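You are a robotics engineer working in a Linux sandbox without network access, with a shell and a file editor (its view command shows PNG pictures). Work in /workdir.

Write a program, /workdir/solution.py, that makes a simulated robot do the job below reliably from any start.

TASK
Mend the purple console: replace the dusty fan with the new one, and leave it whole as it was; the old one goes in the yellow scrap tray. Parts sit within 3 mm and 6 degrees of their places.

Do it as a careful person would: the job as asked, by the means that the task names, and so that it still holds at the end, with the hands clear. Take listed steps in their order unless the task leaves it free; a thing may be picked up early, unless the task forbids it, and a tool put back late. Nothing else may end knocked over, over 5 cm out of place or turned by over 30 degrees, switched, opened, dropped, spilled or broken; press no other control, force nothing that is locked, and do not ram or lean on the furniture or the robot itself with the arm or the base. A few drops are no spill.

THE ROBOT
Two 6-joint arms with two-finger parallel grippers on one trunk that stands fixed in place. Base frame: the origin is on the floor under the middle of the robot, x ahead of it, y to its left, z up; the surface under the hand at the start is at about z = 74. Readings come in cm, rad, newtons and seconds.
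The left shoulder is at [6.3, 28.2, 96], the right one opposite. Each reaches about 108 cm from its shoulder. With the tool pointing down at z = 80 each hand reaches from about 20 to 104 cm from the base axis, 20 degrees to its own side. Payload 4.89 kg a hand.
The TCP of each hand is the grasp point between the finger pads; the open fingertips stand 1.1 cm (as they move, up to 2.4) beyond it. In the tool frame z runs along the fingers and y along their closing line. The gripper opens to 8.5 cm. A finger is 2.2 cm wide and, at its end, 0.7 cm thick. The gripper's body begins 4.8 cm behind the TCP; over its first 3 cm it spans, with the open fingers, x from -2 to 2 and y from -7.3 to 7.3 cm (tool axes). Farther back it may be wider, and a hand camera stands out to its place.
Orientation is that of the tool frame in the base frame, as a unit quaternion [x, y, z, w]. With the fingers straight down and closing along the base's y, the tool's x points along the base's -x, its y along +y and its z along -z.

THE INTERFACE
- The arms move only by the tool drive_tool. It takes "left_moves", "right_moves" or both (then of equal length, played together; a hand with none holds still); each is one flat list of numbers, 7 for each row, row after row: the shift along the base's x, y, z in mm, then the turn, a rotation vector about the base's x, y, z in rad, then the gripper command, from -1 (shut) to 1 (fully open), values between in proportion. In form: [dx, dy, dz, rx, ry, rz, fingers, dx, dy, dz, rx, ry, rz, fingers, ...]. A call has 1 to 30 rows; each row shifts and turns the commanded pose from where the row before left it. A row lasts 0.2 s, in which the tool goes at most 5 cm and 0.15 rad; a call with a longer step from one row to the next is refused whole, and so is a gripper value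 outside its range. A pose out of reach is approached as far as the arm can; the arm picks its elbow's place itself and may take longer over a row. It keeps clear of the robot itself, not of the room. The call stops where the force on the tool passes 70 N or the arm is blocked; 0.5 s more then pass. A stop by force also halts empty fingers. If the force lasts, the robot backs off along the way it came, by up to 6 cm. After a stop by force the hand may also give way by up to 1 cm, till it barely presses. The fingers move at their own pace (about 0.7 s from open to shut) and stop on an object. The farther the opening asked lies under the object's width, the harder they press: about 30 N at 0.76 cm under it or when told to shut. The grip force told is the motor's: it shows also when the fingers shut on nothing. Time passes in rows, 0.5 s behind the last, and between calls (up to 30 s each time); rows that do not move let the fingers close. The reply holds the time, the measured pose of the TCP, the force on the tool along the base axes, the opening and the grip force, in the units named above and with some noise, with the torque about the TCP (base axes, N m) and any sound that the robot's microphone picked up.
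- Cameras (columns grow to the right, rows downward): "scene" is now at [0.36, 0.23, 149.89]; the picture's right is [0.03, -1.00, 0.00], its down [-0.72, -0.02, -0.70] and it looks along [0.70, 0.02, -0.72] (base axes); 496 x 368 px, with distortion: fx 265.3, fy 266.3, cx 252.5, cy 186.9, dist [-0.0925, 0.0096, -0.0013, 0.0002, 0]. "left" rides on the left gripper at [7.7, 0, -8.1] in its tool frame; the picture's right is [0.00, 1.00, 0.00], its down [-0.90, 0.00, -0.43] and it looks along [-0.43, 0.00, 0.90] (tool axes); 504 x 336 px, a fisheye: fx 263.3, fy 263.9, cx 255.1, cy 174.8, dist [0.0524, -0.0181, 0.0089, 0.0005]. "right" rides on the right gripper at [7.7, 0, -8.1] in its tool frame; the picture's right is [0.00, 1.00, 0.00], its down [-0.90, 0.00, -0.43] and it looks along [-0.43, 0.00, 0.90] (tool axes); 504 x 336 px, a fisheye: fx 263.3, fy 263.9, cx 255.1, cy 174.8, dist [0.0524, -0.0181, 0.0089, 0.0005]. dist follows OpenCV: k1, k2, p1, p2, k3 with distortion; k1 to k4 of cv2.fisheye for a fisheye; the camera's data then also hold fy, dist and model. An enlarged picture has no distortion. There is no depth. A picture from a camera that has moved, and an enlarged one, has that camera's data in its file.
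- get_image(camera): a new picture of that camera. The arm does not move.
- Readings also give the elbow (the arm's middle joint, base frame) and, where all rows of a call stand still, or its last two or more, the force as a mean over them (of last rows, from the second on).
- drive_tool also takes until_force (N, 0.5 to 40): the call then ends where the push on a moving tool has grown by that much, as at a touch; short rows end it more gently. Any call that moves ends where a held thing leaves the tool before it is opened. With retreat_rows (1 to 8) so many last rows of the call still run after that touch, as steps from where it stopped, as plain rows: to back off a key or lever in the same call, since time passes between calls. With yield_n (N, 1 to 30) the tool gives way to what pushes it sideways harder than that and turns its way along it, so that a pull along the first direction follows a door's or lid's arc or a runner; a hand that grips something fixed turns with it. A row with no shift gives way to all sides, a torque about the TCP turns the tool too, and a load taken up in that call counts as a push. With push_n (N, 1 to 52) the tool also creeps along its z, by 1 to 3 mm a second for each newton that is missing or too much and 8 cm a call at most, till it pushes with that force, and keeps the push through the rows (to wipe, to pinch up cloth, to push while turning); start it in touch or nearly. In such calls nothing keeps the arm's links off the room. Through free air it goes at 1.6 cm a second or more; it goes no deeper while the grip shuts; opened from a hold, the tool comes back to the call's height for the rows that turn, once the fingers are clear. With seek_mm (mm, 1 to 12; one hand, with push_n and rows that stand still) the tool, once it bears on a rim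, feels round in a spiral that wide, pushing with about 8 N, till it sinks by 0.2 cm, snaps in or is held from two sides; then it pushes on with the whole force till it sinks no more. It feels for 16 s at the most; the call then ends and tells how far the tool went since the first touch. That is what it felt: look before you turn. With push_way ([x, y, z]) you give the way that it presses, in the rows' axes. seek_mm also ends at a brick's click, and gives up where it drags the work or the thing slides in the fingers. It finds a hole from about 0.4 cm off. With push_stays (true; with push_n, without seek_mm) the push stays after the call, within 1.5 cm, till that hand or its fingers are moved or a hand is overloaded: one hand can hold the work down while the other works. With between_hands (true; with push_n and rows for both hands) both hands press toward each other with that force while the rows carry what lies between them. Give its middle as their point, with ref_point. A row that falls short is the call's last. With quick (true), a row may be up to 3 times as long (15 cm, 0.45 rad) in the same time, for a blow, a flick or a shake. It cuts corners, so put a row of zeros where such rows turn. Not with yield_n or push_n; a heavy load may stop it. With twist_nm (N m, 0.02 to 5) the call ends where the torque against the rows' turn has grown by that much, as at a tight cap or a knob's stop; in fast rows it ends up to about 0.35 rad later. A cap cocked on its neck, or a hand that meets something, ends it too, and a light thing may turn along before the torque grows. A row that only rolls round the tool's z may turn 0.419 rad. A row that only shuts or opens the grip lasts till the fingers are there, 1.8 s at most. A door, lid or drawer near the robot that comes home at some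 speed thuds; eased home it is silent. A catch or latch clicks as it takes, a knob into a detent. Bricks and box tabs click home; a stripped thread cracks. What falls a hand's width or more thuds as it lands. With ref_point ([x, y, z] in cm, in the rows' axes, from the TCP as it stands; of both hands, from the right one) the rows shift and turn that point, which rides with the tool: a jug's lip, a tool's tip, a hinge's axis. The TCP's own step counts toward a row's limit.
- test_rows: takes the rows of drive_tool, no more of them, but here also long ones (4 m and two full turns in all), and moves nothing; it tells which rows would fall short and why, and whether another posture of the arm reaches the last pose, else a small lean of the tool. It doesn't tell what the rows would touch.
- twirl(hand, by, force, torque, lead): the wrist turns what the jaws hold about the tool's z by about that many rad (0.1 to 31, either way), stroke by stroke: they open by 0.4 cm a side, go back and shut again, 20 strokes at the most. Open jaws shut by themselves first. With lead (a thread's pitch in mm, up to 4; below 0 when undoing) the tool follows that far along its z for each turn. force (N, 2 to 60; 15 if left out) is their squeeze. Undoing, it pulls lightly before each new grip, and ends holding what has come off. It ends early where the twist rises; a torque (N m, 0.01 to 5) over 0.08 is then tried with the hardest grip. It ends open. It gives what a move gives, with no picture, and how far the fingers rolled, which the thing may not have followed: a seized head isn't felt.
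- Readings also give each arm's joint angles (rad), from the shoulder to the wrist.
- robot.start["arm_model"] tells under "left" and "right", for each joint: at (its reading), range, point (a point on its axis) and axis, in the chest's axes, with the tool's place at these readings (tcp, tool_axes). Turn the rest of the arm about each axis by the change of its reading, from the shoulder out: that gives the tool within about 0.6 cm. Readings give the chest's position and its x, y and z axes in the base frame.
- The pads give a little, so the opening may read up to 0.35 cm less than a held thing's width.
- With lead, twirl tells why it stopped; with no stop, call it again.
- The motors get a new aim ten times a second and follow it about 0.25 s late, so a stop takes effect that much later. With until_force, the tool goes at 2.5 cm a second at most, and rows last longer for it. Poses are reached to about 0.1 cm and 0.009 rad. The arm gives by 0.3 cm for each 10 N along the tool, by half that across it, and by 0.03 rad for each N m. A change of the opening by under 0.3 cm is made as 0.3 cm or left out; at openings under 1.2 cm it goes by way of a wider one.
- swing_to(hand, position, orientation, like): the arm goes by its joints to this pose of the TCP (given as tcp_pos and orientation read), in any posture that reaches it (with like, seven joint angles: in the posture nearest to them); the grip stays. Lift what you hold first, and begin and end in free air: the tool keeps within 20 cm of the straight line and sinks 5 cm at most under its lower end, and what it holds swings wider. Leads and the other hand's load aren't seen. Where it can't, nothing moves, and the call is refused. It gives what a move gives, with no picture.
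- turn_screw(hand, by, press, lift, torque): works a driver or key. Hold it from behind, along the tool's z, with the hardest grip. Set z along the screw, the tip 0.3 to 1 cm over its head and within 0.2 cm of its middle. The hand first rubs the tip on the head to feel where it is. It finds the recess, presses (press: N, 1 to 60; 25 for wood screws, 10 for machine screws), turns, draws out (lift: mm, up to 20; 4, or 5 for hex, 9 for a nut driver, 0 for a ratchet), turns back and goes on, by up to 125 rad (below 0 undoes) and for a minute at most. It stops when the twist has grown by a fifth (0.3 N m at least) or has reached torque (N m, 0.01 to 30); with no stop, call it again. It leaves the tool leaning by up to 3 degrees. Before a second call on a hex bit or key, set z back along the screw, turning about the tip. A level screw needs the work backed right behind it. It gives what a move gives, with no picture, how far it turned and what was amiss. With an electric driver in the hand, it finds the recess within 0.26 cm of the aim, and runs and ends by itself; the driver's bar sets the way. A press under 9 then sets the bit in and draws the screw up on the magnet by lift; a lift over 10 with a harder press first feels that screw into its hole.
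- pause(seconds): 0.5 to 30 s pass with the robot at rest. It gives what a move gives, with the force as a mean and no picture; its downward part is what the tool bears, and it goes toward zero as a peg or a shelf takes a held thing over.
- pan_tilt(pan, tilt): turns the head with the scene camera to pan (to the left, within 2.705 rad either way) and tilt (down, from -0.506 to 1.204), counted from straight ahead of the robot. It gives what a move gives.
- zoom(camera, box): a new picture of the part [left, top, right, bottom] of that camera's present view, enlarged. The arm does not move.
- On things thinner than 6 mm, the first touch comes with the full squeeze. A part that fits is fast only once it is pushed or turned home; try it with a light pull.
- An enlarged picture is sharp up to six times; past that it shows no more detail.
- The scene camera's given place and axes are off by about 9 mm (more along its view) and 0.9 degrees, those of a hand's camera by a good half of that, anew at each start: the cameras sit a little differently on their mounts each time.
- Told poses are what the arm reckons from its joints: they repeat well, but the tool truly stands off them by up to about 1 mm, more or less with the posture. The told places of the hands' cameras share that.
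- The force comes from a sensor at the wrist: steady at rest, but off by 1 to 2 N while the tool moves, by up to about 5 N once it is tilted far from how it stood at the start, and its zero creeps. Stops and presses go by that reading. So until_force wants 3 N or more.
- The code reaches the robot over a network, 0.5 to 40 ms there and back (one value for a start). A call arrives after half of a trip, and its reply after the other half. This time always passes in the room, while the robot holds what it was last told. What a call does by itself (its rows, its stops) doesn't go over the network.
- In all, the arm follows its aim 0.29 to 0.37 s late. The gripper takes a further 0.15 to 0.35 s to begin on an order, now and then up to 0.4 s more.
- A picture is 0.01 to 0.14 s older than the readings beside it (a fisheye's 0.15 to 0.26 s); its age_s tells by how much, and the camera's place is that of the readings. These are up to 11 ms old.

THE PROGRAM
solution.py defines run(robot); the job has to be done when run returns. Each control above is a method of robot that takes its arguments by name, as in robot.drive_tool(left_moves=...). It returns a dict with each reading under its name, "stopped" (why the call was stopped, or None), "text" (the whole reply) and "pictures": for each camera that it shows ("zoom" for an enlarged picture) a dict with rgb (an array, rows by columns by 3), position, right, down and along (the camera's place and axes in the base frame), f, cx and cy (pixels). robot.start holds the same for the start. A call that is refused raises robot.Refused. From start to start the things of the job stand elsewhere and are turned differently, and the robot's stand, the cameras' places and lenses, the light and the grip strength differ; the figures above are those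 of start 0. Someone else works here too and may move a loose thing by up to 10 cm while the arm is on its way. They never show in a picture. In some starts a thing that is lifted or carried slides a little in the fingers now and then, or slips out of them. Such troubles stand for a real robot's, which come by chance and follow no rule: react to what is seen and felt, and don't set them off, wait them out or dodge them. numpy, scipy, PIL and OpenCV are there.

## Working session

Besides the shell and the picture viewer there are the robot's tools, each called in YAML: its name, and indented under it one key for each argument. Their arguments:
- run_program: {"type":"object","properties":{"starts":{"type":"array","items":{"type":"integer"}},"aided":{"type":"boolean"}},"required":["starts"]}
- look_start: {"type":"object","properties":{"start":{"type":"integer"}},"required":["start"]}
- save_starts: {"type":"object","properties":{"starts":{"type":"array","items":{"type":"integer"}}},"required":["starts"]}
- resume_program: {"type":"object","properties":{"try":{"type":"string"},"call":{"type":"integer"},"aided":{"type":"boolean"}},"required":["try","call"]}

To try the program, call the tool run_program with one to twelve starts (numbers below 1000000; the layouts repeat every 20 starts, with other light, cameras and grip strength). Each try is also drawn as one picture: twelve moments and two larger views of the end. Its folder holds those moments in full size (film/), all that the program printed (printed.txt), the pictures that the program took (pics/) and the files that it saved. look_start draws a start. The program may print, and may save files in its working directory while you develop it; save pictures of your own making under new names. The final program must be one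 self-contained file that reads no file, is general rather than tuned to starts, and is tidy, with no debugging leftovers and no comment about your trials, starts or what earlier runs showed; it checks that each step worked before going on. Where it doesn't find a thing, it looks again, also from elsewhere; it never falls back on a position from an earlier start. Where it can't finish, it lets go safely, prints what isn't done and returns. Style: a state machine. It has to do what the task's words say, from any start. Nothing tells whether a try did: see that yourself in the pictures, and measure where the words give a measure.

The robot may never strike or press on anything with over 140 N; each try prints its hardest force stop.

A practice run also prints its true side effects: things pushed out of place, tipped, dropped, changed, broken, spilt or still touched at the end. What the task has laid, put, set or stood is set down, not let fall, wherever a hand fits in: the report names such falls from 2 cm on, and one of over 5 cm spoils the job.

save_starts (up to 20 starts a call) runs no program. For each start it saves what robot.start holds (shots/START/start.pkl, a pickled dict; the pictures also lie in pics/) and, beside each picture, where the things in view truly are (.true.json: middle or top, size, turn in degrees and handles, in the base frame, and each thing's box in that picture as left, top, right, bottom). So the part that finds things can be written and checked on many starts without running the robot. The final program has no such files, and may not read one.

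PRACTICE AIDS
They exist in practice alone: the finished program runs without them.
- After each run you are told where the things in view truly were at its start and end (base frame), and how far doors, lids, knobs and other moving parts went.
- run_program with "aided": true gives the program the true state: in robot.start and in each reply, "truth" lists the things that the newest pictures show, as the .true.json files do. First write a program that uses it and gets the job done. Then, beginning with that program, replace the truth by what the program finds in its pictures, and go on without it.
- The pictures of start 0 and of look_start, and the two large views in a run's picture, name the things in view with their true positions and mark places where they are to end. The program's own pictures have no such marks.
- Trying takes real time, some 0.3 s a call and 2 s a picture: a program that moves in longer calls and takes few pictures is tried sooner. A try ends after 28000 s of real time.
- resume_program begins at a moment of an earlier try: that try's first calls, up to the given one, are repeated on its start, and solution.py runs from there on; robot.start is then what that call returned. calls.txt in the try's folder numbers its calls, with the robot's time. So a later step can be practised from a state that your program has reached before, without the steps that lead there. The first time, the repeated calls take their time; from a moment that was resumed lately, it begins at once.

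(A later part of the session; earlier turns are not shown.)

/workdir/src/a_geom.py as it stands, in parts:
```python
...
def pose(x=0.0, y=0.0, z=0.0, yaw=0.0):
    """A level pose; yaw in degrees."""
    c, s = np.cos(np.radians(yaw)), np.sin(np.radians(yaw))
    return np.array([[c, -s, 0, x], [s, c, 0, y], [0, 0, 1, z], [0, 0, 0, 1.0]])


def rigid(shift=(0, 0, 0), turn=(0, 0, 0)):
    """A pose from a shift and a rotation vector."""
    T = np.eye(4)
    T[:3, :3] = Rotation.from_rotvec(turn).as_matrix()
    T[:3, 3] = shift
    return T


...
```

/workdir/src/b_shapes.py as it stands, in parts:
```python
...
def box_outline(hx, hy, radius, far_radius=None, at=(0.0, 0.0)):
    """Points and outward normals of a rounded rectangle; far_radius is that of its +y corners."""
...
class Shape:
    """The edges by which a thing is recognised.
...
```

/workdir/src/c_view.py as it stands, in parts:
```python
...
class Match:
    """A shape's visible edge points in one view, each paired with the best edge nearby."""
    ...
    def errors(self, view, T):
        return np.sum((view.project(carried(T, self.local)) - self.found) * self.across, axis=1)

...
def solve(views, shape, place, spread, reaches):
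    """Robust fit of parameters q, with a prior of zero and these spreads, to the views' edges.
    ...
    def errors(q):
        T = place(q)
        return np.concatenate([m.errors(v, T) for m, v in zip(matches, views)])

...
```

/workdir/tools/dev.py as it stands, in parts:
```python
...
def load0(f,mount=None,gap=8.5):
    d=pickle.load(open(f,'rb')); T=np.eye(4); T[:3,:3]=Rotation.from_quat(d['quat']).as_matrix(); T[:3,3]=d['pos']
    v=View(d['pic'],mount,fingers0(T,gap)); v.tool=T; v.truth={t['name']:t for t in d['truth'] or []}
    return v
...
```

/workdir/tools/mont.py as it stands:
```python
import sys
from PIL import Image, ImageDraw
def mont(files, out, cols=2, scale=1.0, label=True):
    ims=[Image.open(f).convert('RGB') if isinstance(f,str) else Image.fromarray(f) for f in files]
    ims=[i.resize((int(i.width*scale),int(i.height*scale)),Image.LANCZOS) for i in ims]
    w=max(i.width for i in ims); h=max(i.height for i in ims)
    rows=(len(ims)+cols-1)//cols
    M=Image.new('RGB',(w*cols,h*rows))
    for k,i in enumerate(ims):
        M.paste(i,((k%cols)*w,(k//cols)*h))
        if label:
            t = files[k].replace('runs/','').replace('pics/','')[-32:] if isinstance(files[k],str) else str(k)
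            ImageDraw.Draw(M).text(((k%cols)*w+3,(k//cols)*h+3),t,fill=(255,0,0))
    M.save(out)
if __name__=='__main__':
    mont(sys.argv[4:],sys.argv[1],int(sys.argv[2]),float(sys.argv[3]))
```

View /workdir/view/a.png

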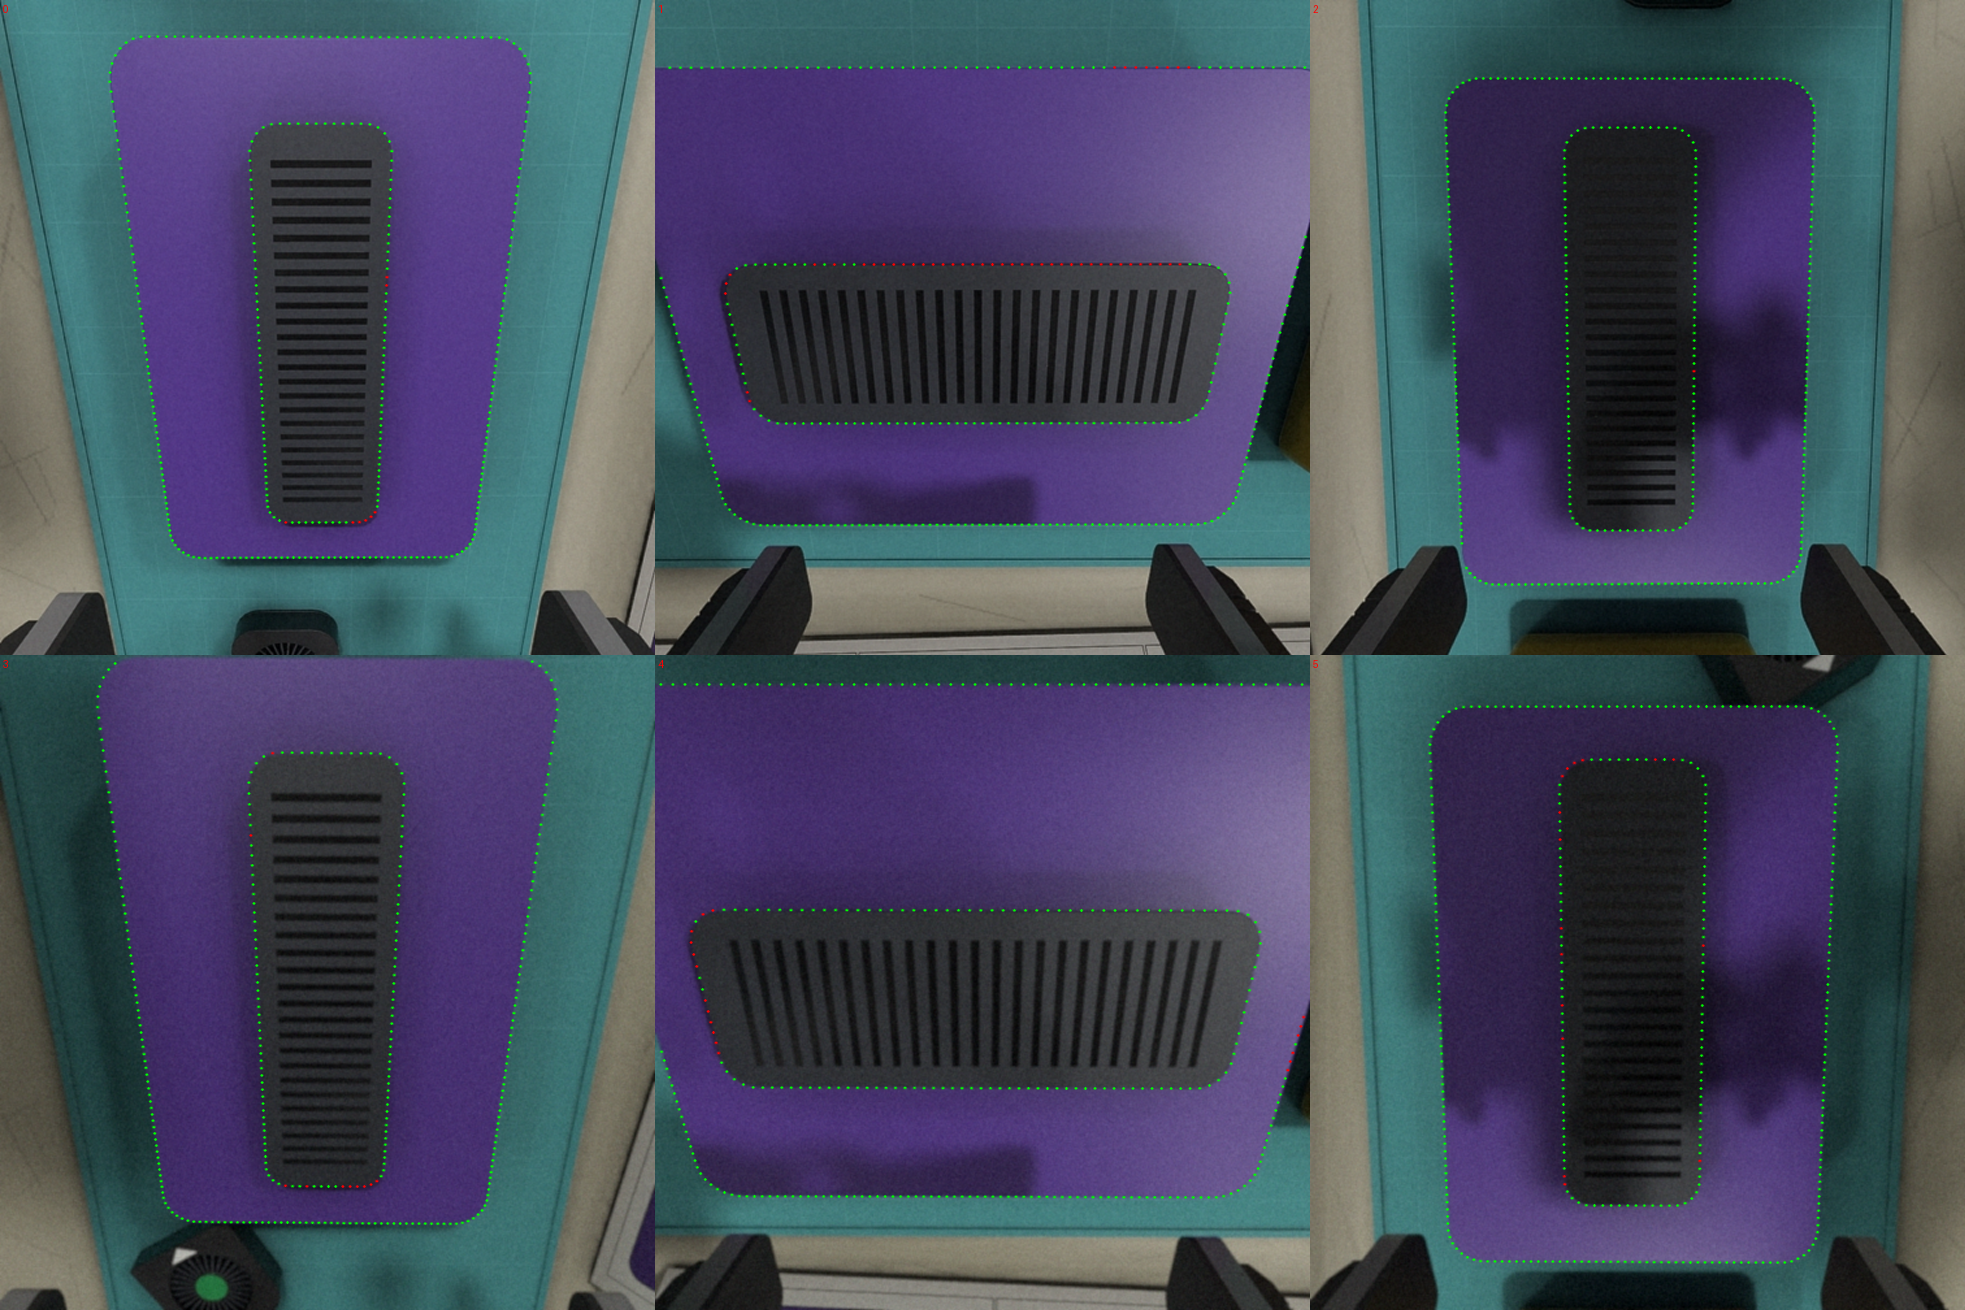

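```bash
cd /workdir; cat >> tools/dev.py <<'EOF'
from scipy.optimize import least_squares
def geomfit(sets, mk, p0, pspread, iters=4, reach=(5,3,2.5,2)):
    """sets: list of (views, place(q)->T, spread)"""
    p=np.array(p0,float); qs=[np.zeros(len(s[2])) for s in sets]
    for r in reach:
        sh=mk(p); ms=[]
        for (vs,place,sp),q in zip(sets,qs):
            T=place(q); ms.append([Match(v,sh,T,r) for v in vs])
        def res(x):
            sh=mk(x[:len(p)]); k=len(p); out=[(x[:k]-p0)/pspread]
            for (vs,place,sp),mm in zip(sets,ms):
                q=x[k:k+len(sp)]; k+=len(sp); T=place(q); out.append(q/np.array(sp))
                for v,m in zip(vs,mm):
                    if len(sh.points)==n0: m.local=sh.points[m.index]
                    out.append(m.errors(v,T)*np.sqrt(np.clip((m.strength-.012)/.05,0,1))/0.4)
            return np.concatenate(out)
        n0=len(sh.points)
        x0=np.concatenate([p]+qs); x=x0.copy()
        r0=res(x0); J=np.array([(res(x0+1e-5*e)-r0)/1e-5 for e in np.eye(len(x))]).T
        d=np.zeros(len(x))
        for _ in range(8):
            e=r0+J@d; w=1/(1+(e/(r/1.2))**2)**2; w[:len(p)]=1
            d=-np.linalg.solve(J.T@(w[:,None]*J)+1e-6*np.eye(len(x)),J.T@(w*r0))
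        x=x0+d; p=x[:len(p)]; k=len(p)
        for i,s in enumerate(sets): qs[i]=x[k:k+len(s[2])]; k+=len(s[2])
    return p,qs,np.sqrt(np.sum(w*e**2)/np.sum(w))*0.4
EOF
cat > /tmp/t2.py <<'EOF'
exec(open('/workdir/tools/dev.py').read())
def mk(p):
    return Shape((12.6,17.6,3.9),[(box_outline(p[6],p[7],p[0]),p[1],0.0),(box_outline(p[2],p[3],p[4]),p[5],p[1])])
p0=np.array([1.2,2.75,2.1,6.5,0.8,3.95,6.3,8.8])
for po in (0,0.5):
  PIXEL_ORIGIN=po
  sets=[]
  for s,c in ((0,(69.5,3)),(5,(64.5,3)),(17,(69.5,3)),(10,(79.5,-7))):
    vs=[load0(f'runs/017_start{s}/v{k}.pkl') for k in range(7)]
    if s==0: vs+=[load0(f'runs/005_start0/f{k}.pkl') for k in (1,3,5,7)]+[load0('runs/003_start0/c2z.pkl'),load0('runs/003_start0/c2z2.pkl')]
    def place(q,vs=vs,c=c):
        for v in vs: v.camera=v.told@rigid(q[:3],q[3:6])
        return pose(c[0]+q[6],c[1]+q[7],76.5+q[8],q[9])
    sp=[1]*3+[.02]*3+[1,1,1,3]
    T,q=solve(vs,mk(p0),place,sp,(25,18,12,8,5,3,2,2))
    sets.append((vs,lambda d,q=q,place=place: place(q+d),sp,q))
  p,qs,rms=geomfit([s[:3] for s in sets],mk,p0,0.3)
  print(po,p,rms)
  for s,q in zip(sets,qs): print('  ',s[3]+q)
EOF
python3 /tmp/t2.py
```

```text
0 [1.234 2.75  2.12  6.52  0.857 3.864 6.297 8.802] 0.25618943083697326
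   [ 0.052  0.446  0.252  0.003  0.005  0.001  0.015  0.087 -0.013  0.367]
   [ 0.235 -0.043  1.657 -0.002 -0.007  0.007 -0.009  0.139 -0.026 -0.766]
   [-0.277 -0.04  -0.064  0.019  0.008  0.006 -0.057 -0.059  0.06  -0.374]
   [ 0.168  0.075 -1.464 -0.003  0.016 -0.002  0.058 -0.067  0.006  0.404]
0.5 [1.233 2.752 2.12  6.52  0.856 3.866 6.297 8.802] 0.25977206550899673
   [0.042 0.438 0.245 0.004 0.004 0.002 0.014 0.089 0.001 0.287]
   [ 0.228 -0.055  1.664 -0.002 -0.008  0.008 -0.01   0.138 -0.031 -0.826]
   [-0.287 -0.053 -0.059  0.019  0.007  0.008 -0.058 -0.059  0.057 -0.465]
   [ 0.158  0.058 -1.456 -0.002  0.016 -0.001  0.057 -0.067  0.001  0.343]
```

```bash
cd /workdir && ls . src tools runs && cat src/a_geom.py src/b_shapes.py src/c_view.py
```

```text
.:
pics
runs
shots
solution.py
src
start0
tools
view

runs:
002_start0
003_start0
004_start0
005_start0
006_start0
007_start0
008_start0
009_start0
010_start0
011_start0
012_start0
013_start0
014_start0
015_start0
016_start0
017_start0
017_start10
017_start17
017_start5

src:
a_geom.py
b_shapes.py
c_view.py

tools:
base.py
dev.py
mont.py
import cv2
import numpy as np
from scipy.spatial.transform import Rotation

# ---------------------------------------------------------------------------------------------
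# Poses: 4 x 4 matrices, lengths in cm
# ---------------------------------------------------------------------------------------------


def pose(x=0.0, y=0.0, z=0.0, yaw=0.0):
    """A level pose; yaw in degrees."""
    c, s = np.cos(np.radians(yaw)), np.sin(np.radians(yaw))
    return np.array([[c, -s, 0, x], [s, c, 0, y], [0, 0, 1, z], [0, 0, 0, 1.0]])


def rigid(shift=(0, 0, 0), turn=(0, 0, 0)):
    """A pose from a shift and a rotation vector."""
    T = np.eye(4)
    T[:3, :3] = Rotation.from_rotvec(turn).as_matrix()
    T[:3, 3] = shift
    return T


def inverse(T):
    U = np.eye(4)
    U[:3, :3] = T[:3, :3].T
    U[:3, 3] = -T[:3, :3].T @ T[:3, 3]
    return U


def carried(T, points):
    return np.asarray(points) @ T[:3, :3].T + T[:3, 3]


def shifted(T, dx=0.0, dy=0.0, dz=0.0):
    return pose(dx, dy, dz) @ T


def turn_of(T):
    return Rotation.from_matrix(T[:3, :3]).as_rotvec()


def yaw_of(T):
    return np.degrees(np.arctan2(T[1, 0] - T[0, 1], T[0, 0] + T[1, 1]))


def tilt_of(T):
    return np.degrees(np.arccos(min(1.0, abs(T[2, 2]))))


def levelled(T, z=None):
    return pose(T[0, 3], T[1, 3], T[2, 3] if z is None else z, yaw_of(T))


def wrapped(degrees):
    return (degrees + 180.0) % 360.0 - 180.0


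def apart(A, B):
    """Distance (cm) and angle (degrees) between two poses."""
    D = inverse(A) @ B
    return np.linalg.norm(D[:3, 3]), np.degrees(np.linalg.norm(turn_of(D)))


# Fingers straight down, closing along y, the hand camera on the -x side.
DOWN = np.diag([-1.0, 1.0, -1.0, 1.0])


# ---------------------------------------------------------------------------------------------
# Shapes. A shape's frame is the middle of its underside, with the axes of the console's case:
# y along the case from the heat sink to the fan.
# ---------------------------------------------------------------------------------------------

STEP = 0.25  # spacing of the points along an edge


def box_outline(hx, hy, radius, far_radius=None, at=(0.0, 0.0)):
    """Points and outward normals of a rounded rectangle; far_radius is that of its +y corners."""
    far_radius = radius if far_radius is None else far_radius
    corners = [(1, 1, far_radius), (-1, 1, far_radius), (-1, -1, radius), (1, -1, radius)]
    points, normals = [], []
    for k, (sx, sy, r) in enumerate(corners):
        middle = np.array([sx * (hx - r), sy * (hy - r)])
        n = int(round(r * np.pi / 2 / STEP))
        for a in (k + (np.arange(n) + 0.5) / max(n, 1)) * np.pi / 2:
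            normals.append([np.cos(a), np.sin(a)])
            points.append(middle + r * np.array(normals[-1]))
        tx, ty, tr = corners[(k + 1) % 4]
        out = np.array([np.cos((k + 1) * np.pi / 2), np.sin((k + 1) * np.pi / 2)])
        a, b = middle + r * out, np.array([tx * (hx - tr), ty * (hy - tr)]) + tr * out
        n = int(round(np.linalg.norm(b - a) / STEP))
        for t in (np.arange(n) + 0.5) / max(n, 1):
            points.append(a + t * (b - a))
            normals.append(out)
    return np.array(points) + at, np.array(normals)


def ring(x, y, radius):
    n = max(14, int(2 * np.pi * radius / STEP))
    a = np.arange(n) * 2 * np.pi / n
    normals = np.c_[np.cos(a), np.sin(a)]
    return radius * normals + (x, y), normals


def polygon(corners):
    """Points and outward normals of a polygon given anticlockwise."""
    points, normals = [], []
    corners = np.array(corners, float)
    for a, b in zip(corners, np.roll(corners, -1, axis=0)):
        length = np.linalg.norm(b - a)
        for t in np.linspace(0.2, 0.8, max(3, int(length / STEP))):
            points.append(a + t * (b - a))
            normals.append(np.array([b[1] - a[1], a[0] - b[0]]) / length)
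    return np.array(points), np.array(normals)


class Shape:
    """The edges by which a thing is recognised.

    Each edge is (outline, height, foot): an outline with a foot is a wall that goes down to that
    height, and shows its lower edge too from where the wall faces the camera.
    """

    def __init__(self, size, edges):
        self.size = np.array(size, float)
        points, normals, twins, group = [], [], [], []
        for k, ((xy, normal), height, foot) in enumerate(edges):
            levels = [(height, height)] if foot is None else [(height, foot), (foot, height)]
            for z, twin in levels:
                points.append(np.c_[xy, np.full(len(xy), z)])
                normals.append(np.c_[normal, np.zeros(len(xy))])
                twins.append(np.full(len(xy), twin - z))
                group.append(np.full(len(xy), k))
        self.points, self.normals = np.vstack(points), np.vstack(normals)
        self.tangents = np.cross([0.0, 0.0, 1.0], self.normals)
        self.to_twin, self.group = np.concatenate(twins), np.concatenate(group)

    def box(self, T):
        """The thing's bounding box as (pose, low corner, high corner)."""
        return T, self.size * (-0.5, -0.5, 0), self.size * (0.5, 0.5, 1)

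    def corners(self):
        return np.array([self.size * (x, y, z) for x in (-0.5, 0.5) for y in (-0.5, 0.5) for z in (0, 1)])


# ---------------------------------------------------------------------------------------------
# Pictures and the fitting of shapes to them
# ---------------------------------------------------------------------------------------------


def camera_pose(picture):
    T = np.eye(4)
    axes = np.array([picture["right"], picture["down"], picture["along"]], float).T
    T[:3, :3] = Rotation.from_matrix(axes).as_matrix()
    T[:3, 3] = picture["position"]
    return T


def sample(image, pixels):
    """The image's values at these (column, row) places, of any leading shape."""
    flat = np.asarray(pixels, np.float32).reshape(-1, 2)
    rows = -(-len(flat) // 1024)
    grid = np.zeros((rows * 1024, 2), np.float32)
    grid[:len(flat)] = flat
    values = cv2.remap(image, grid.reshape(rows, 1024, 2), None, cv2.INTER_LINEAR,
                       borderMode=cv2.BORDER_REPLICATE)
    return values.reshape(rows * 1024, -1)[:len(flat)].reshape(*np.shape(pixels)[:-1], -1)


class View:
    """An enlarged, hence undistorted, picture and the place that it was taken from."""

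    def __init__(self, picture, mount=None, boxes=()):
        self.rgb = np.asarray(picture["rgb"], np.float32)
        self.smooth = cv2.GaussianBlur(self.rgb, (0, 0), 0.9)
        self.f = picture["f"]
        self.centre = np.array([picture["cx"], picture["cy"]]) - PIXEL_ORIGIN
        self.told = camera_pose(picture)
        self.camera = self.told if mount is None else self.told @ mount
        self.boxes = list(boxes)

    def project(self, points):
        local = (np.asarray(points) - self.camera[:3, 3]) @ self.camera[:3, :3]
        return self.f * local[..., :2] / np.maximum(local[..., 2:], 0.1) + self.centre

    def on_plane(self, pixels, z):
        """Where these pixels' rays meet the level plane at height z."""
        xy = (np.asarray(pixels, float) - self.centre) / self.f
        rays = np.concatenate([xy, np.ones_like(xy[..., :1])], -1) @ self.camera[:3, :3].T
        return self.camera[:3, 3] + rays * (z - self.camera[2, 3]) / np.minimum(rays[..., 2:], -0.05)

    def shows(self, points, margin=3.0):
        """Which points lie inside the picture and behind none of the known boxes."""
        pixels = self.project(points)
        limit = np.array(self.rgb.shape[1::-1]) - 1 - margin
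        seen = np.all((pixels > margin) & (pixels < limit), axis=-1)
        for T, low, high in self.boxes:
            U = inverse(T)
            eye = carried(U, self.camera[:3, 3])
            rays = carried(U, points) - eye
            rays[np.abs(rays) < 1e-9] = 1e-9
            a, b = (low - eye) / rays, (high - eye) / rays
            enter, leave = np.minimum(a, b).max(-1), np.maximum(a, b).min(-1)
            seen &= ~((enter < leave) & (enter < 1.0) & (leave > 0.0))
        return seen


PIXEL_ORIGIN = 0.0
MIN_CONTRAST = 0.012  # relative change of colour per pixel that counts as an edge


class Match:
    """A shape's visible edge points in one view, each paired with the best edge nearby."""

    def __init__(self, view, shape, T, reach):
        points = carried(T, shape.points)
        pixels = view.project(points)
        along = view.project(points + 0.01 * shape.tangents @ T[:3, :3].T) - pixels
        along /= np.linalg.norm(along, axis=1, keepdims=True) + 1e-12
        across = np.c_[along[:, 1], -along[:, 0]]

        facing = np.sum((view.camera[:3, 3] - points) * (shape.normals @ T[:3, :3].T), axis=1) > 0
        twin = np.sum((view.project(points + np.outer(shape.to_twin, T[:3, 2])) - pixels) * across, axis=1)
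        narrow_wall = facing & (shape.to_twin != 0) & (np.abs(twin) < 4.0)
        keep = view.shows(points) & (facing | (shape.to_twin <= 0))
        keep &= ~(narrow_wall & ((shape.to_twin > 0) | (np.abs(twin) > 0.8)))
        self.index = np.flatnonzero(keep)
        self.local, self.across = shape.points[keep], across[keep]
        self.offset = self.strength = np.zeros(0)
        self.found = pixels[keep]
        if not keep.any():
            return

        steps = np.arange(-reach - 1.5, reach + 1.51, 0.5)
        spots = self.found[:, None] + steps[:, None] * self.across[:, None]
        strip = np.mean([sample(view.smooth, spots + k * along[keep][:, None]) for k in (-2, -1, 0, 1, 2)], axis=0)
        slope = (strip[:, 4:] - strip[:, :-4]) / 2.0
        level = np.mean(strip[:, 4:] + strip[:, :-4], axis=2) / 2.0
        size = np.linalg.norm(slope, axis=2)
        inner, steps = size[:, 1:-1], steps[3:-3]
        peak = (inner >= size[:, :-2]) & (inner > size[:, 2:])
        contrast = inner / (level[:, 1:-1] + 30.0)
        merit = peak * contrast / (contrast + 0.05) * np.exp(-0.5 * (steps / (0.7 * reach)) ** 2)
        best, rows = merit.argmax(axis=1), np.arange(len(merit))
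        before, here, after = size[rows, best], size[rows, best + 1], size[rows, best + 2]
        nudge = np.clip(0.25 * (before - after) / np.minimum(before - 2 * here + after, -1e-6), -0.25, 0.25)
        self.offset = steps[best] + nudge
        self.strength = contrast[rows, best] * peak[rows, best]
        self.found = self.found + self.offset[:, None] * self.across

    def errors(self, view, T):
        return np.sum((view.project(carried(T, self.local)) - self.found) * self.across, axis=1)

    def weights(self, errors, reach):
        firm = np.clip((self.strength - MIN_CONTRAST) / 0.05, 0.0, 1.0)
        return firm / (1.0 + (errors / (0.2 * reach + 0.2)) ** 2) ** 2

    def hits(self):
        return (np.abs(self.offset) < 1.0) & (self.strength > 1.5 * MIN_CONTRAST)


def solve(views, shape, place, spread, reaches):
    """Robust fit of parameters q, with a prior of zero and these spreads, to the views' edges.

    place(q) gives the shape's pose, and may also move the views' cameras.
    """
    spread = np.asarray(spread, float)
    q = np.zeros(len(spread))

    def errors(q):
        T = place(q)
        return np.concatenate([m.errors(v, T) for m, v in zip(matches, views)])

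    for reach in reaches:
        T = place(q)
        matches = [Match(v, shape, T, reach) for v in views]
        now = errors(q)
        if len(now) < 12:
            break
        slopes = np.array([(errors(q + 1e-4 * e) - now) / 1e-4 for e in np.eye(len(q))]).T
        cuts = np.cumsum([len(m.index) for m in matches])[:-1]
        step = np.zeros(len(q))
        for _ in range(5):
            parts = np.split(now + slopes @ step, cuts)
            w = np.concatenate([m.weights(e, reach) for m, e in zip(matches, parts)]) / (0.3 * reach) ** 2
            normal = slopes.T @ (w[:, None] * slopes) + np.diag(spread ** -2.0)
            step = -np.linalg.solve(normal, slopes.T @ (w * now) + q / spread ** 2)
        q += step
    return place(q), q


def fit(views, shape, guess, spread, reaches=(8, 5, 3, 2, 2)):
    """The shape's pose near a guess; spread bounds its shifts and turns in its own axes."""
    top = pose(z=shape.size[2])
    return solve(views, shape, lambda q: guess @ top @ rigid(q[:3], q[3:]) @ inverse(top), spread, reaches)[0]
```

```bash
cd /workdir && cat tools/base.py tools/dev.py tools/mont.py; nproc; python3 -c "import cv2, scipy, numpy; print(cv2.__version__, scipy.__version__, numpy.__version__)"
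```

```text
import numpy as np, pickle, json
from scipy.spatial.transform import Rotation as Rot
DOWN = Rot.from_quat([0,1,0,0])
def down(yaw): return Rot.from_euler('z', yaw, degrees=True)*DOWN
class Arm:
    def __init__(s, robot, side, grip=1.0):
        s.robot=robot; s.side=side; s.grip=grip; s.r=robot.start
    def pos(s): return np.array(s.r[s.side+'_tcp_pos'],float)
    def rot(s): return Rot.from_quat(s.r[s.side+'_orientation'])
    def rep(s,tag=''):
        r=s.r; k=s.side
        print(tag, 't',r['time_s'], r[k+'_tcp_pos'], np.round((s.rot()*DOWN.inv()).as_euler('xyz',degrees=True),2), 'F',r[k+'_ft_force'],'T',r[k+'_wrist_torque'],'gap',r[k+'_finger_gap'],r[k+'_gripper_force'],'stop',r['stopped'], [ (a,b) for a,b in r.items() if 'sound' in a or 'heard' in a], list(r['pictures']))
    def drive(s, rows, **kw):
        s.r=s.robot.drive_tool(**{s.side+'_moves':[float(v) for row in rows for v in row]}, **kw); return s.r
    def go(s, p=None, R=None, step=3.0, rstep=0.14, **kw):
        p = s.pos() if p is None else np.array(p,float)
        R = s.rot() if R is None else R
        d=(p-s.pos()); rv=(R*s.rot().inv()).as_rotvec()
        n=int(max(1,np.ceil(np.linalg.norm(d)/step),np.ceil(np.linalg.norm(rv)/rstep)))
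        rows=[[*(d*10/n),*(rv/n),s.grip]]*n
        for i in range(0,n,30):
            s.drive(rows[i:i+30],**kw)
            if s.r['stopped']: break
        return s.r
    def fingers(s, gap):
        s.grip=float(np.clip(gap/8.5*2-1,-1,1))
        return s.drive([[0]*6+[s.grip]])
    def look(s, tag, box=None, cam=None):
        cam=cam or s.side
        r = s.robot.get_image(camera=cam) if box is None else s.robot.zoom(camera=cam, box=box)
        p=r['pictures'][cam if box is None else 'zoom']
        pickle.dump(dict(pic=p,pos=s.pos(),quat=s.rot().as_quat(),truth=r.get('truth'),keys={k:v for k,v in r.items() if k not in('pictures','truth')}),open(f'{tag}.pkl','wb'))
        return r
def truth(r):
    return {t['name']:t for t in r.get('truth',[])}
np.set_printoptions(suppress=True,precision=2,linewidth=200)
def tr(r, skip=('scrap','work tray','yellow scrap tray','console leaflet','new fan')):
    print('    '+'; '.join(f"{t['name'].replace('console ','')} {t['centre']} {t['yaw']} {t['tilt']} {t['foot_top_z']}" for t in r.get('truth',[]) if t['name'] not in skip))
def rep(s,tag=''):
    r=s.r; k=s.side
    extra=[l for l in r['text'].split('\n') if not l.startswith(('time','left','right','chest','head','stopped in'))]
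    print(tag, r[k+'_tcp_pos'], np.round((s.rot()*DOWN.inv()).as_euler('xyz',degrees=True),1), 'F',r[k+'_ft_force'],'T',r[k+'_wrist_torque'],'gap',r[k+'_finger_gap'],r[k+'_gripper_force'],('STOP' if 'as much as' in (r['stopped'] or '') else r['stopped'] or ''), extra or '')
Arm.rep=rep
import sys,pickle,glob,json,os
import numpy as np, cv2
np.set_printoptions(suppress=True,precision=3,linewidth=200)
sys.path.insert(0,'/workdir/tools')
from mont import mont
for f in sorted(glob.glob('/workdir/src/[a-y]_*.py')): exec(compile(open(f).read(),f,'exec'))
def fingers0(tool,gap):
    tip=np.interp(gap,[0,4,6,8.5],[2.42,2.26,1.9,1.1]); h=gap/2
    b=[(tool,np.array([-3,-8,-20]),np.array([3,8,-4.6]))]
    for s in (1,-1):
        lo,hi=sorted((s*(h-0.05),s*(h+1.5)));b.append((tool,np.array([-1.25,lo,tip-4]),np.array([1.25,hi,tip+.1])))
        lo,hi=sorted((s*(h-0.05),s*8));b.append((tool,np.array([-2,lo,-6]),np.array([2,hi,tip-3.4])))
    return b
def load0(f,mount=None,gap=8.5):
    d=pickle.load(open(f,'rb')); T=np.eye(4); T[:3,:3]=Rotation.from_quat(d['quat']).as_matrix(); T[:3,3]=d['pos']
    v=View(d['pic'],mount,fingers0(T,gap)); v.tool=T; v.truth={t['name']:t for t in d['truth'] or []}
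    return v
def draw(v,items,scale=2,gain=1.0):
    im=cv2.resize(np.clip(v.rgb*gain,0,255).astype(np.uint8),None,fx=scale,fy=scale,interpolation=cv2.INTER_CUBIC)
    for sh,T in items:
        m=Match(v,sh,T,2.5); h=m.hits()
        for p,k in zip(v.project(carried(T,m.local)),h):
            cv2.circle(im,tuple(np.round(((p+.5)*scale-.5)*16).astype(int)),int(16*0.6*scale),(0,255,0) if k else (255,0,0),-1,cv2.LINE_AA,4)
    return im
def ortho(v,T,z,hx,hy,res=60):
    xs=np.arange(-hx,hx,1/res); ys=np.arange(-hy,hy,1/res)
    X,Y=np.meshgrid(xs,ys,indexing='ij')
    P=carried(T,np.stack([X,Y,np.full_like(X,z)],-1))
    return sample(v.rgb,v.project(P))
def grid(im,hx,hy,res=60,gain=1):
    im=np.clip(im*gain,0,255).astype(np.uint8).copy()
    for x in range(-int(hx),int(hx)+1):
        for y in range(-int(hy),int(hy)+1):
            cv2.drawMarker(im,(int(round((y+hy)*res)),int(round((x+hx)*res))),(255,0,0) if x and y else (255,255,0),cv2.MARKER_CROSS,7,1)
    return im
from scipy.optimize import least_squares
def geomfit(sets, mk, p0, pspread, iters=4, reach=(5,3,2.5,2)):
    """sets: list of (views, place(q)->T, spread)"""
    p=np.array(p0,float); qs=[np.zeros(len(s[2])) for s in sets]
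    for r in reach:
        sh=mk(p); ms=[]
        for (vs,place,sp),q in zip(sets,qs):
            T=place(q); ms.append([Match(v,sh,T,r) for v in vs])
        def res(x):
            sh=mk(x[:len(p)]); k=len(p); out=[(x[:k]-p0)/pspread]
            for (vs,place,sp),mm in zip(sets,ms):
                q=x[k:k+len(sp)]; k+=len(sp); T=place(q); out.append(q/np.array(sp))
                for v,m in zip(vs,mm):
                    if len(sh.points)==n0: m.local=sh.points[m.index]
                    out.append(m.errors(v,T)*np.sqrt(np.clip((m.strength-.012)/.05,0,1))/0.4)
            return np.concatenate(out)
        n0=len(sh.points)
        x0=np.concatenate([p]+qs); x=x0.copy()
        r0=res(x0); J=np.array([(res(x0+1e-5*e)-r0)/1e-5 for e in np.eye(len(x))]).T
        d=np.zeros(len(x))
        for _ in range(8):
            e=r0+J@d; w=1/(1+(e/(r/1.2))**2)**2; w[:len(p)]=1
            d=-np.linalg.solve(J.T@(w[:,None]*J)+1e-6*np.eye(len(x)),J.T@(w*r0))
        x=x0+d; p=x[:len(p)]; k=len(p)
        for i,s in enumerate(sets): qs[i]=x[k:k+len(s[2])]; k+=len(s[2])
    return p,qs,np.sqrt(np.sum(w*e**2)/np.sum(w))*0.4
import sys
from PIL import Image, ImageDraw
def mont(files, out, cols=2, scale=1.0, label=True):
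    ims=[Image.open(f).convert('RGB') if isinstance(f,str) else Image.fromarray(f) for f in files]
    ims=[i.resize((int(i.width*scale),int(i.height*scale)),Image.LANCZOS) for i in ims]
    w=max(i.width for i in ims); h=max(i.height for i in ims)
    rows=(len(ims)+cols-1)//cols
    M=Image.new('RGB',(w*cols,h*rows))
    for k,i in enumerate(ims):
        M.paste(i,((k%cols)*w,(k//cols)*h))
        if label:
            t = files[k].replace('runs/','').replace('pics/','')[-32:] if isinstance(files[k],str) else str(k)
            ImageDraw.Draw(M).text(((k%cols)*w+3,(k//cols)*h+3),t,fill=(255,0,0))
    M.save(out)
if __name__=='__main__':
    mont(sys.argv[4:],sys.argv[1],int(sys.argv[2]),float(sys.argv[3]))
2
4.12.0 1.16.1 2.3.5
```

```bash
cd /workdir && ls runs/011_start0 runs/012_start0 runs/013_start0 runs/014_start0 runs/015_start0 runs/017_start0 && python3 tools/mont.py view/m.png 2 1.6 start0/pics/000_scene.png start0/pics/000_right.png
```

```text
runs/011_start0:
calls.txt
film
film.png
h2.pkl
p0.pkl
p1.pkl
p1z.pkl
p2z.pkl
pics
printed.txt
s0.pkl
solution.py
under.pkl
under2.pkl

runs/012_start0:
b0.pkl
b1.pkl
b2.pkl
calls.txt
d0.pkl
d1.pkl
d2.pkl
d3.pkl
f0.pkl
film
film.png
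pics
printed.txt
s0.pkl
solution.py

runs/013_start0:
calls.txt
d0.pkl
d1.pkl
d2.pkl
d3.pkl
e0.pkl
e1.pkl
e2.pkl
film
film.png
pics
printed.txt
s0.pkl
solution.py

runs/014_start0:
b0.pkl
b1.pkl
b2.pkl
calls.txt
film
film.png
n0.pkl
n1.pkl
n2.pkl
n3.pkl
pics
printed.txt
solution.py

runs/015_start0:
a.pkl
c0.pkl
c1.pkl
c2.pkl
calls.txt
d0.pkl
d1.pkl
d2.pkl
film
film.png
pics
printed.txt
solution.py

runs/017_start0:
calls.txt
film
film.png
pics
printed.txt
solution.py
v0.pkl
v1.pkl
v2.pkl
v3.pkl
v4.pkl
v5.pkl
v6.pkl
```

View /workdir/view/m.png

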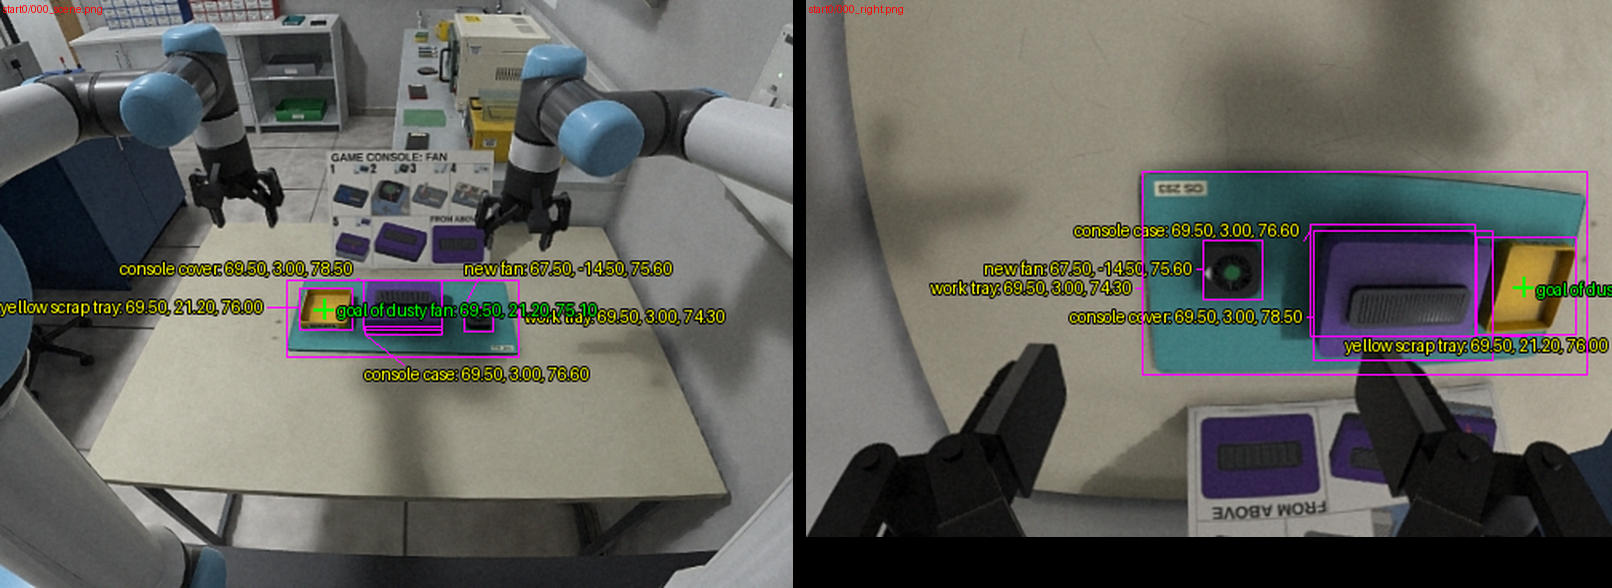

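```bash
cd /workdir && cat > /tmp/a.py <<'E'
exec(open('/workdir/tools/dev.py').read())
fs=['runs/011_start0/p1z.pkl','runs/011_start0/p2z.pkl','runs/012_start0/d0.pkl','runs/012_start0/b0.pkl','runs/012_start0/f0.pkl','runs/013_start0/d0.pkl','runs/013_start0/e0.pkl','runs/013_start0/e1.pkl','runs/013_start0/e2.pkl']
ims=[]
for f in fs:
    d=pickle.load(open(f,'rb')); print(f,d['pos'],d['quat'],d['pic']['rgb'].shape,round(d['pic']['f']),d['pic'].get('model'))
    ims.append(np.asarray(d['pic']['rgb'],np.uint8))
mont(ims,'view/m.png',3)
E
python3 /tmp/a.py
```

```text
runs/011_start0/p1z.pkl [69.52  2.98 89.95] [-0.001  1.    -0.001  0.001] (504, 504, 3) 455 None
runs/011_start0/p2z.pkl [72.93  2.98 86.06] [-0.002  1.    -0.001  0.   ] (504, 504, 3) 340 None
runs/012_start0/d0.pkl [69.99  2.92 85.91] [-0.706  0.708  0.    -0.001] (504, 504, 3) 455 None
runs/012_start0/b0.pkl [71.88  6.48 86.02] [ 0.001  1.    -0.001  0.003] (504, 504, 3) 340 None
runs/012_start0/f0.pkl [73.78  6.49 84.04] [0.003 1.    0.    0.001] (504, 504, 3) 340 None
runs/013_start0/d0.pkl [69.99  4.47 84.01] [ 0.708 -0.706  0.003  0.001] (504, 504, 3) 455 None
runs/013_start0/e0.pkl [69.92  8.95 83.01] [-0.705  0.709  0.002 -0.001] (504, 504, 3) 340 None
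runs/013_start0/e1.pkl [73.86  6.48 82.99] [-0.002  1.     0.    -0.002] (504, 504, 3) 340 None
runs/013_start0/e2.pkl [67.92  6.52 81.06] [ 0.002  0.985 -0.002  0.175] (504, 504, 3) 467 None
```

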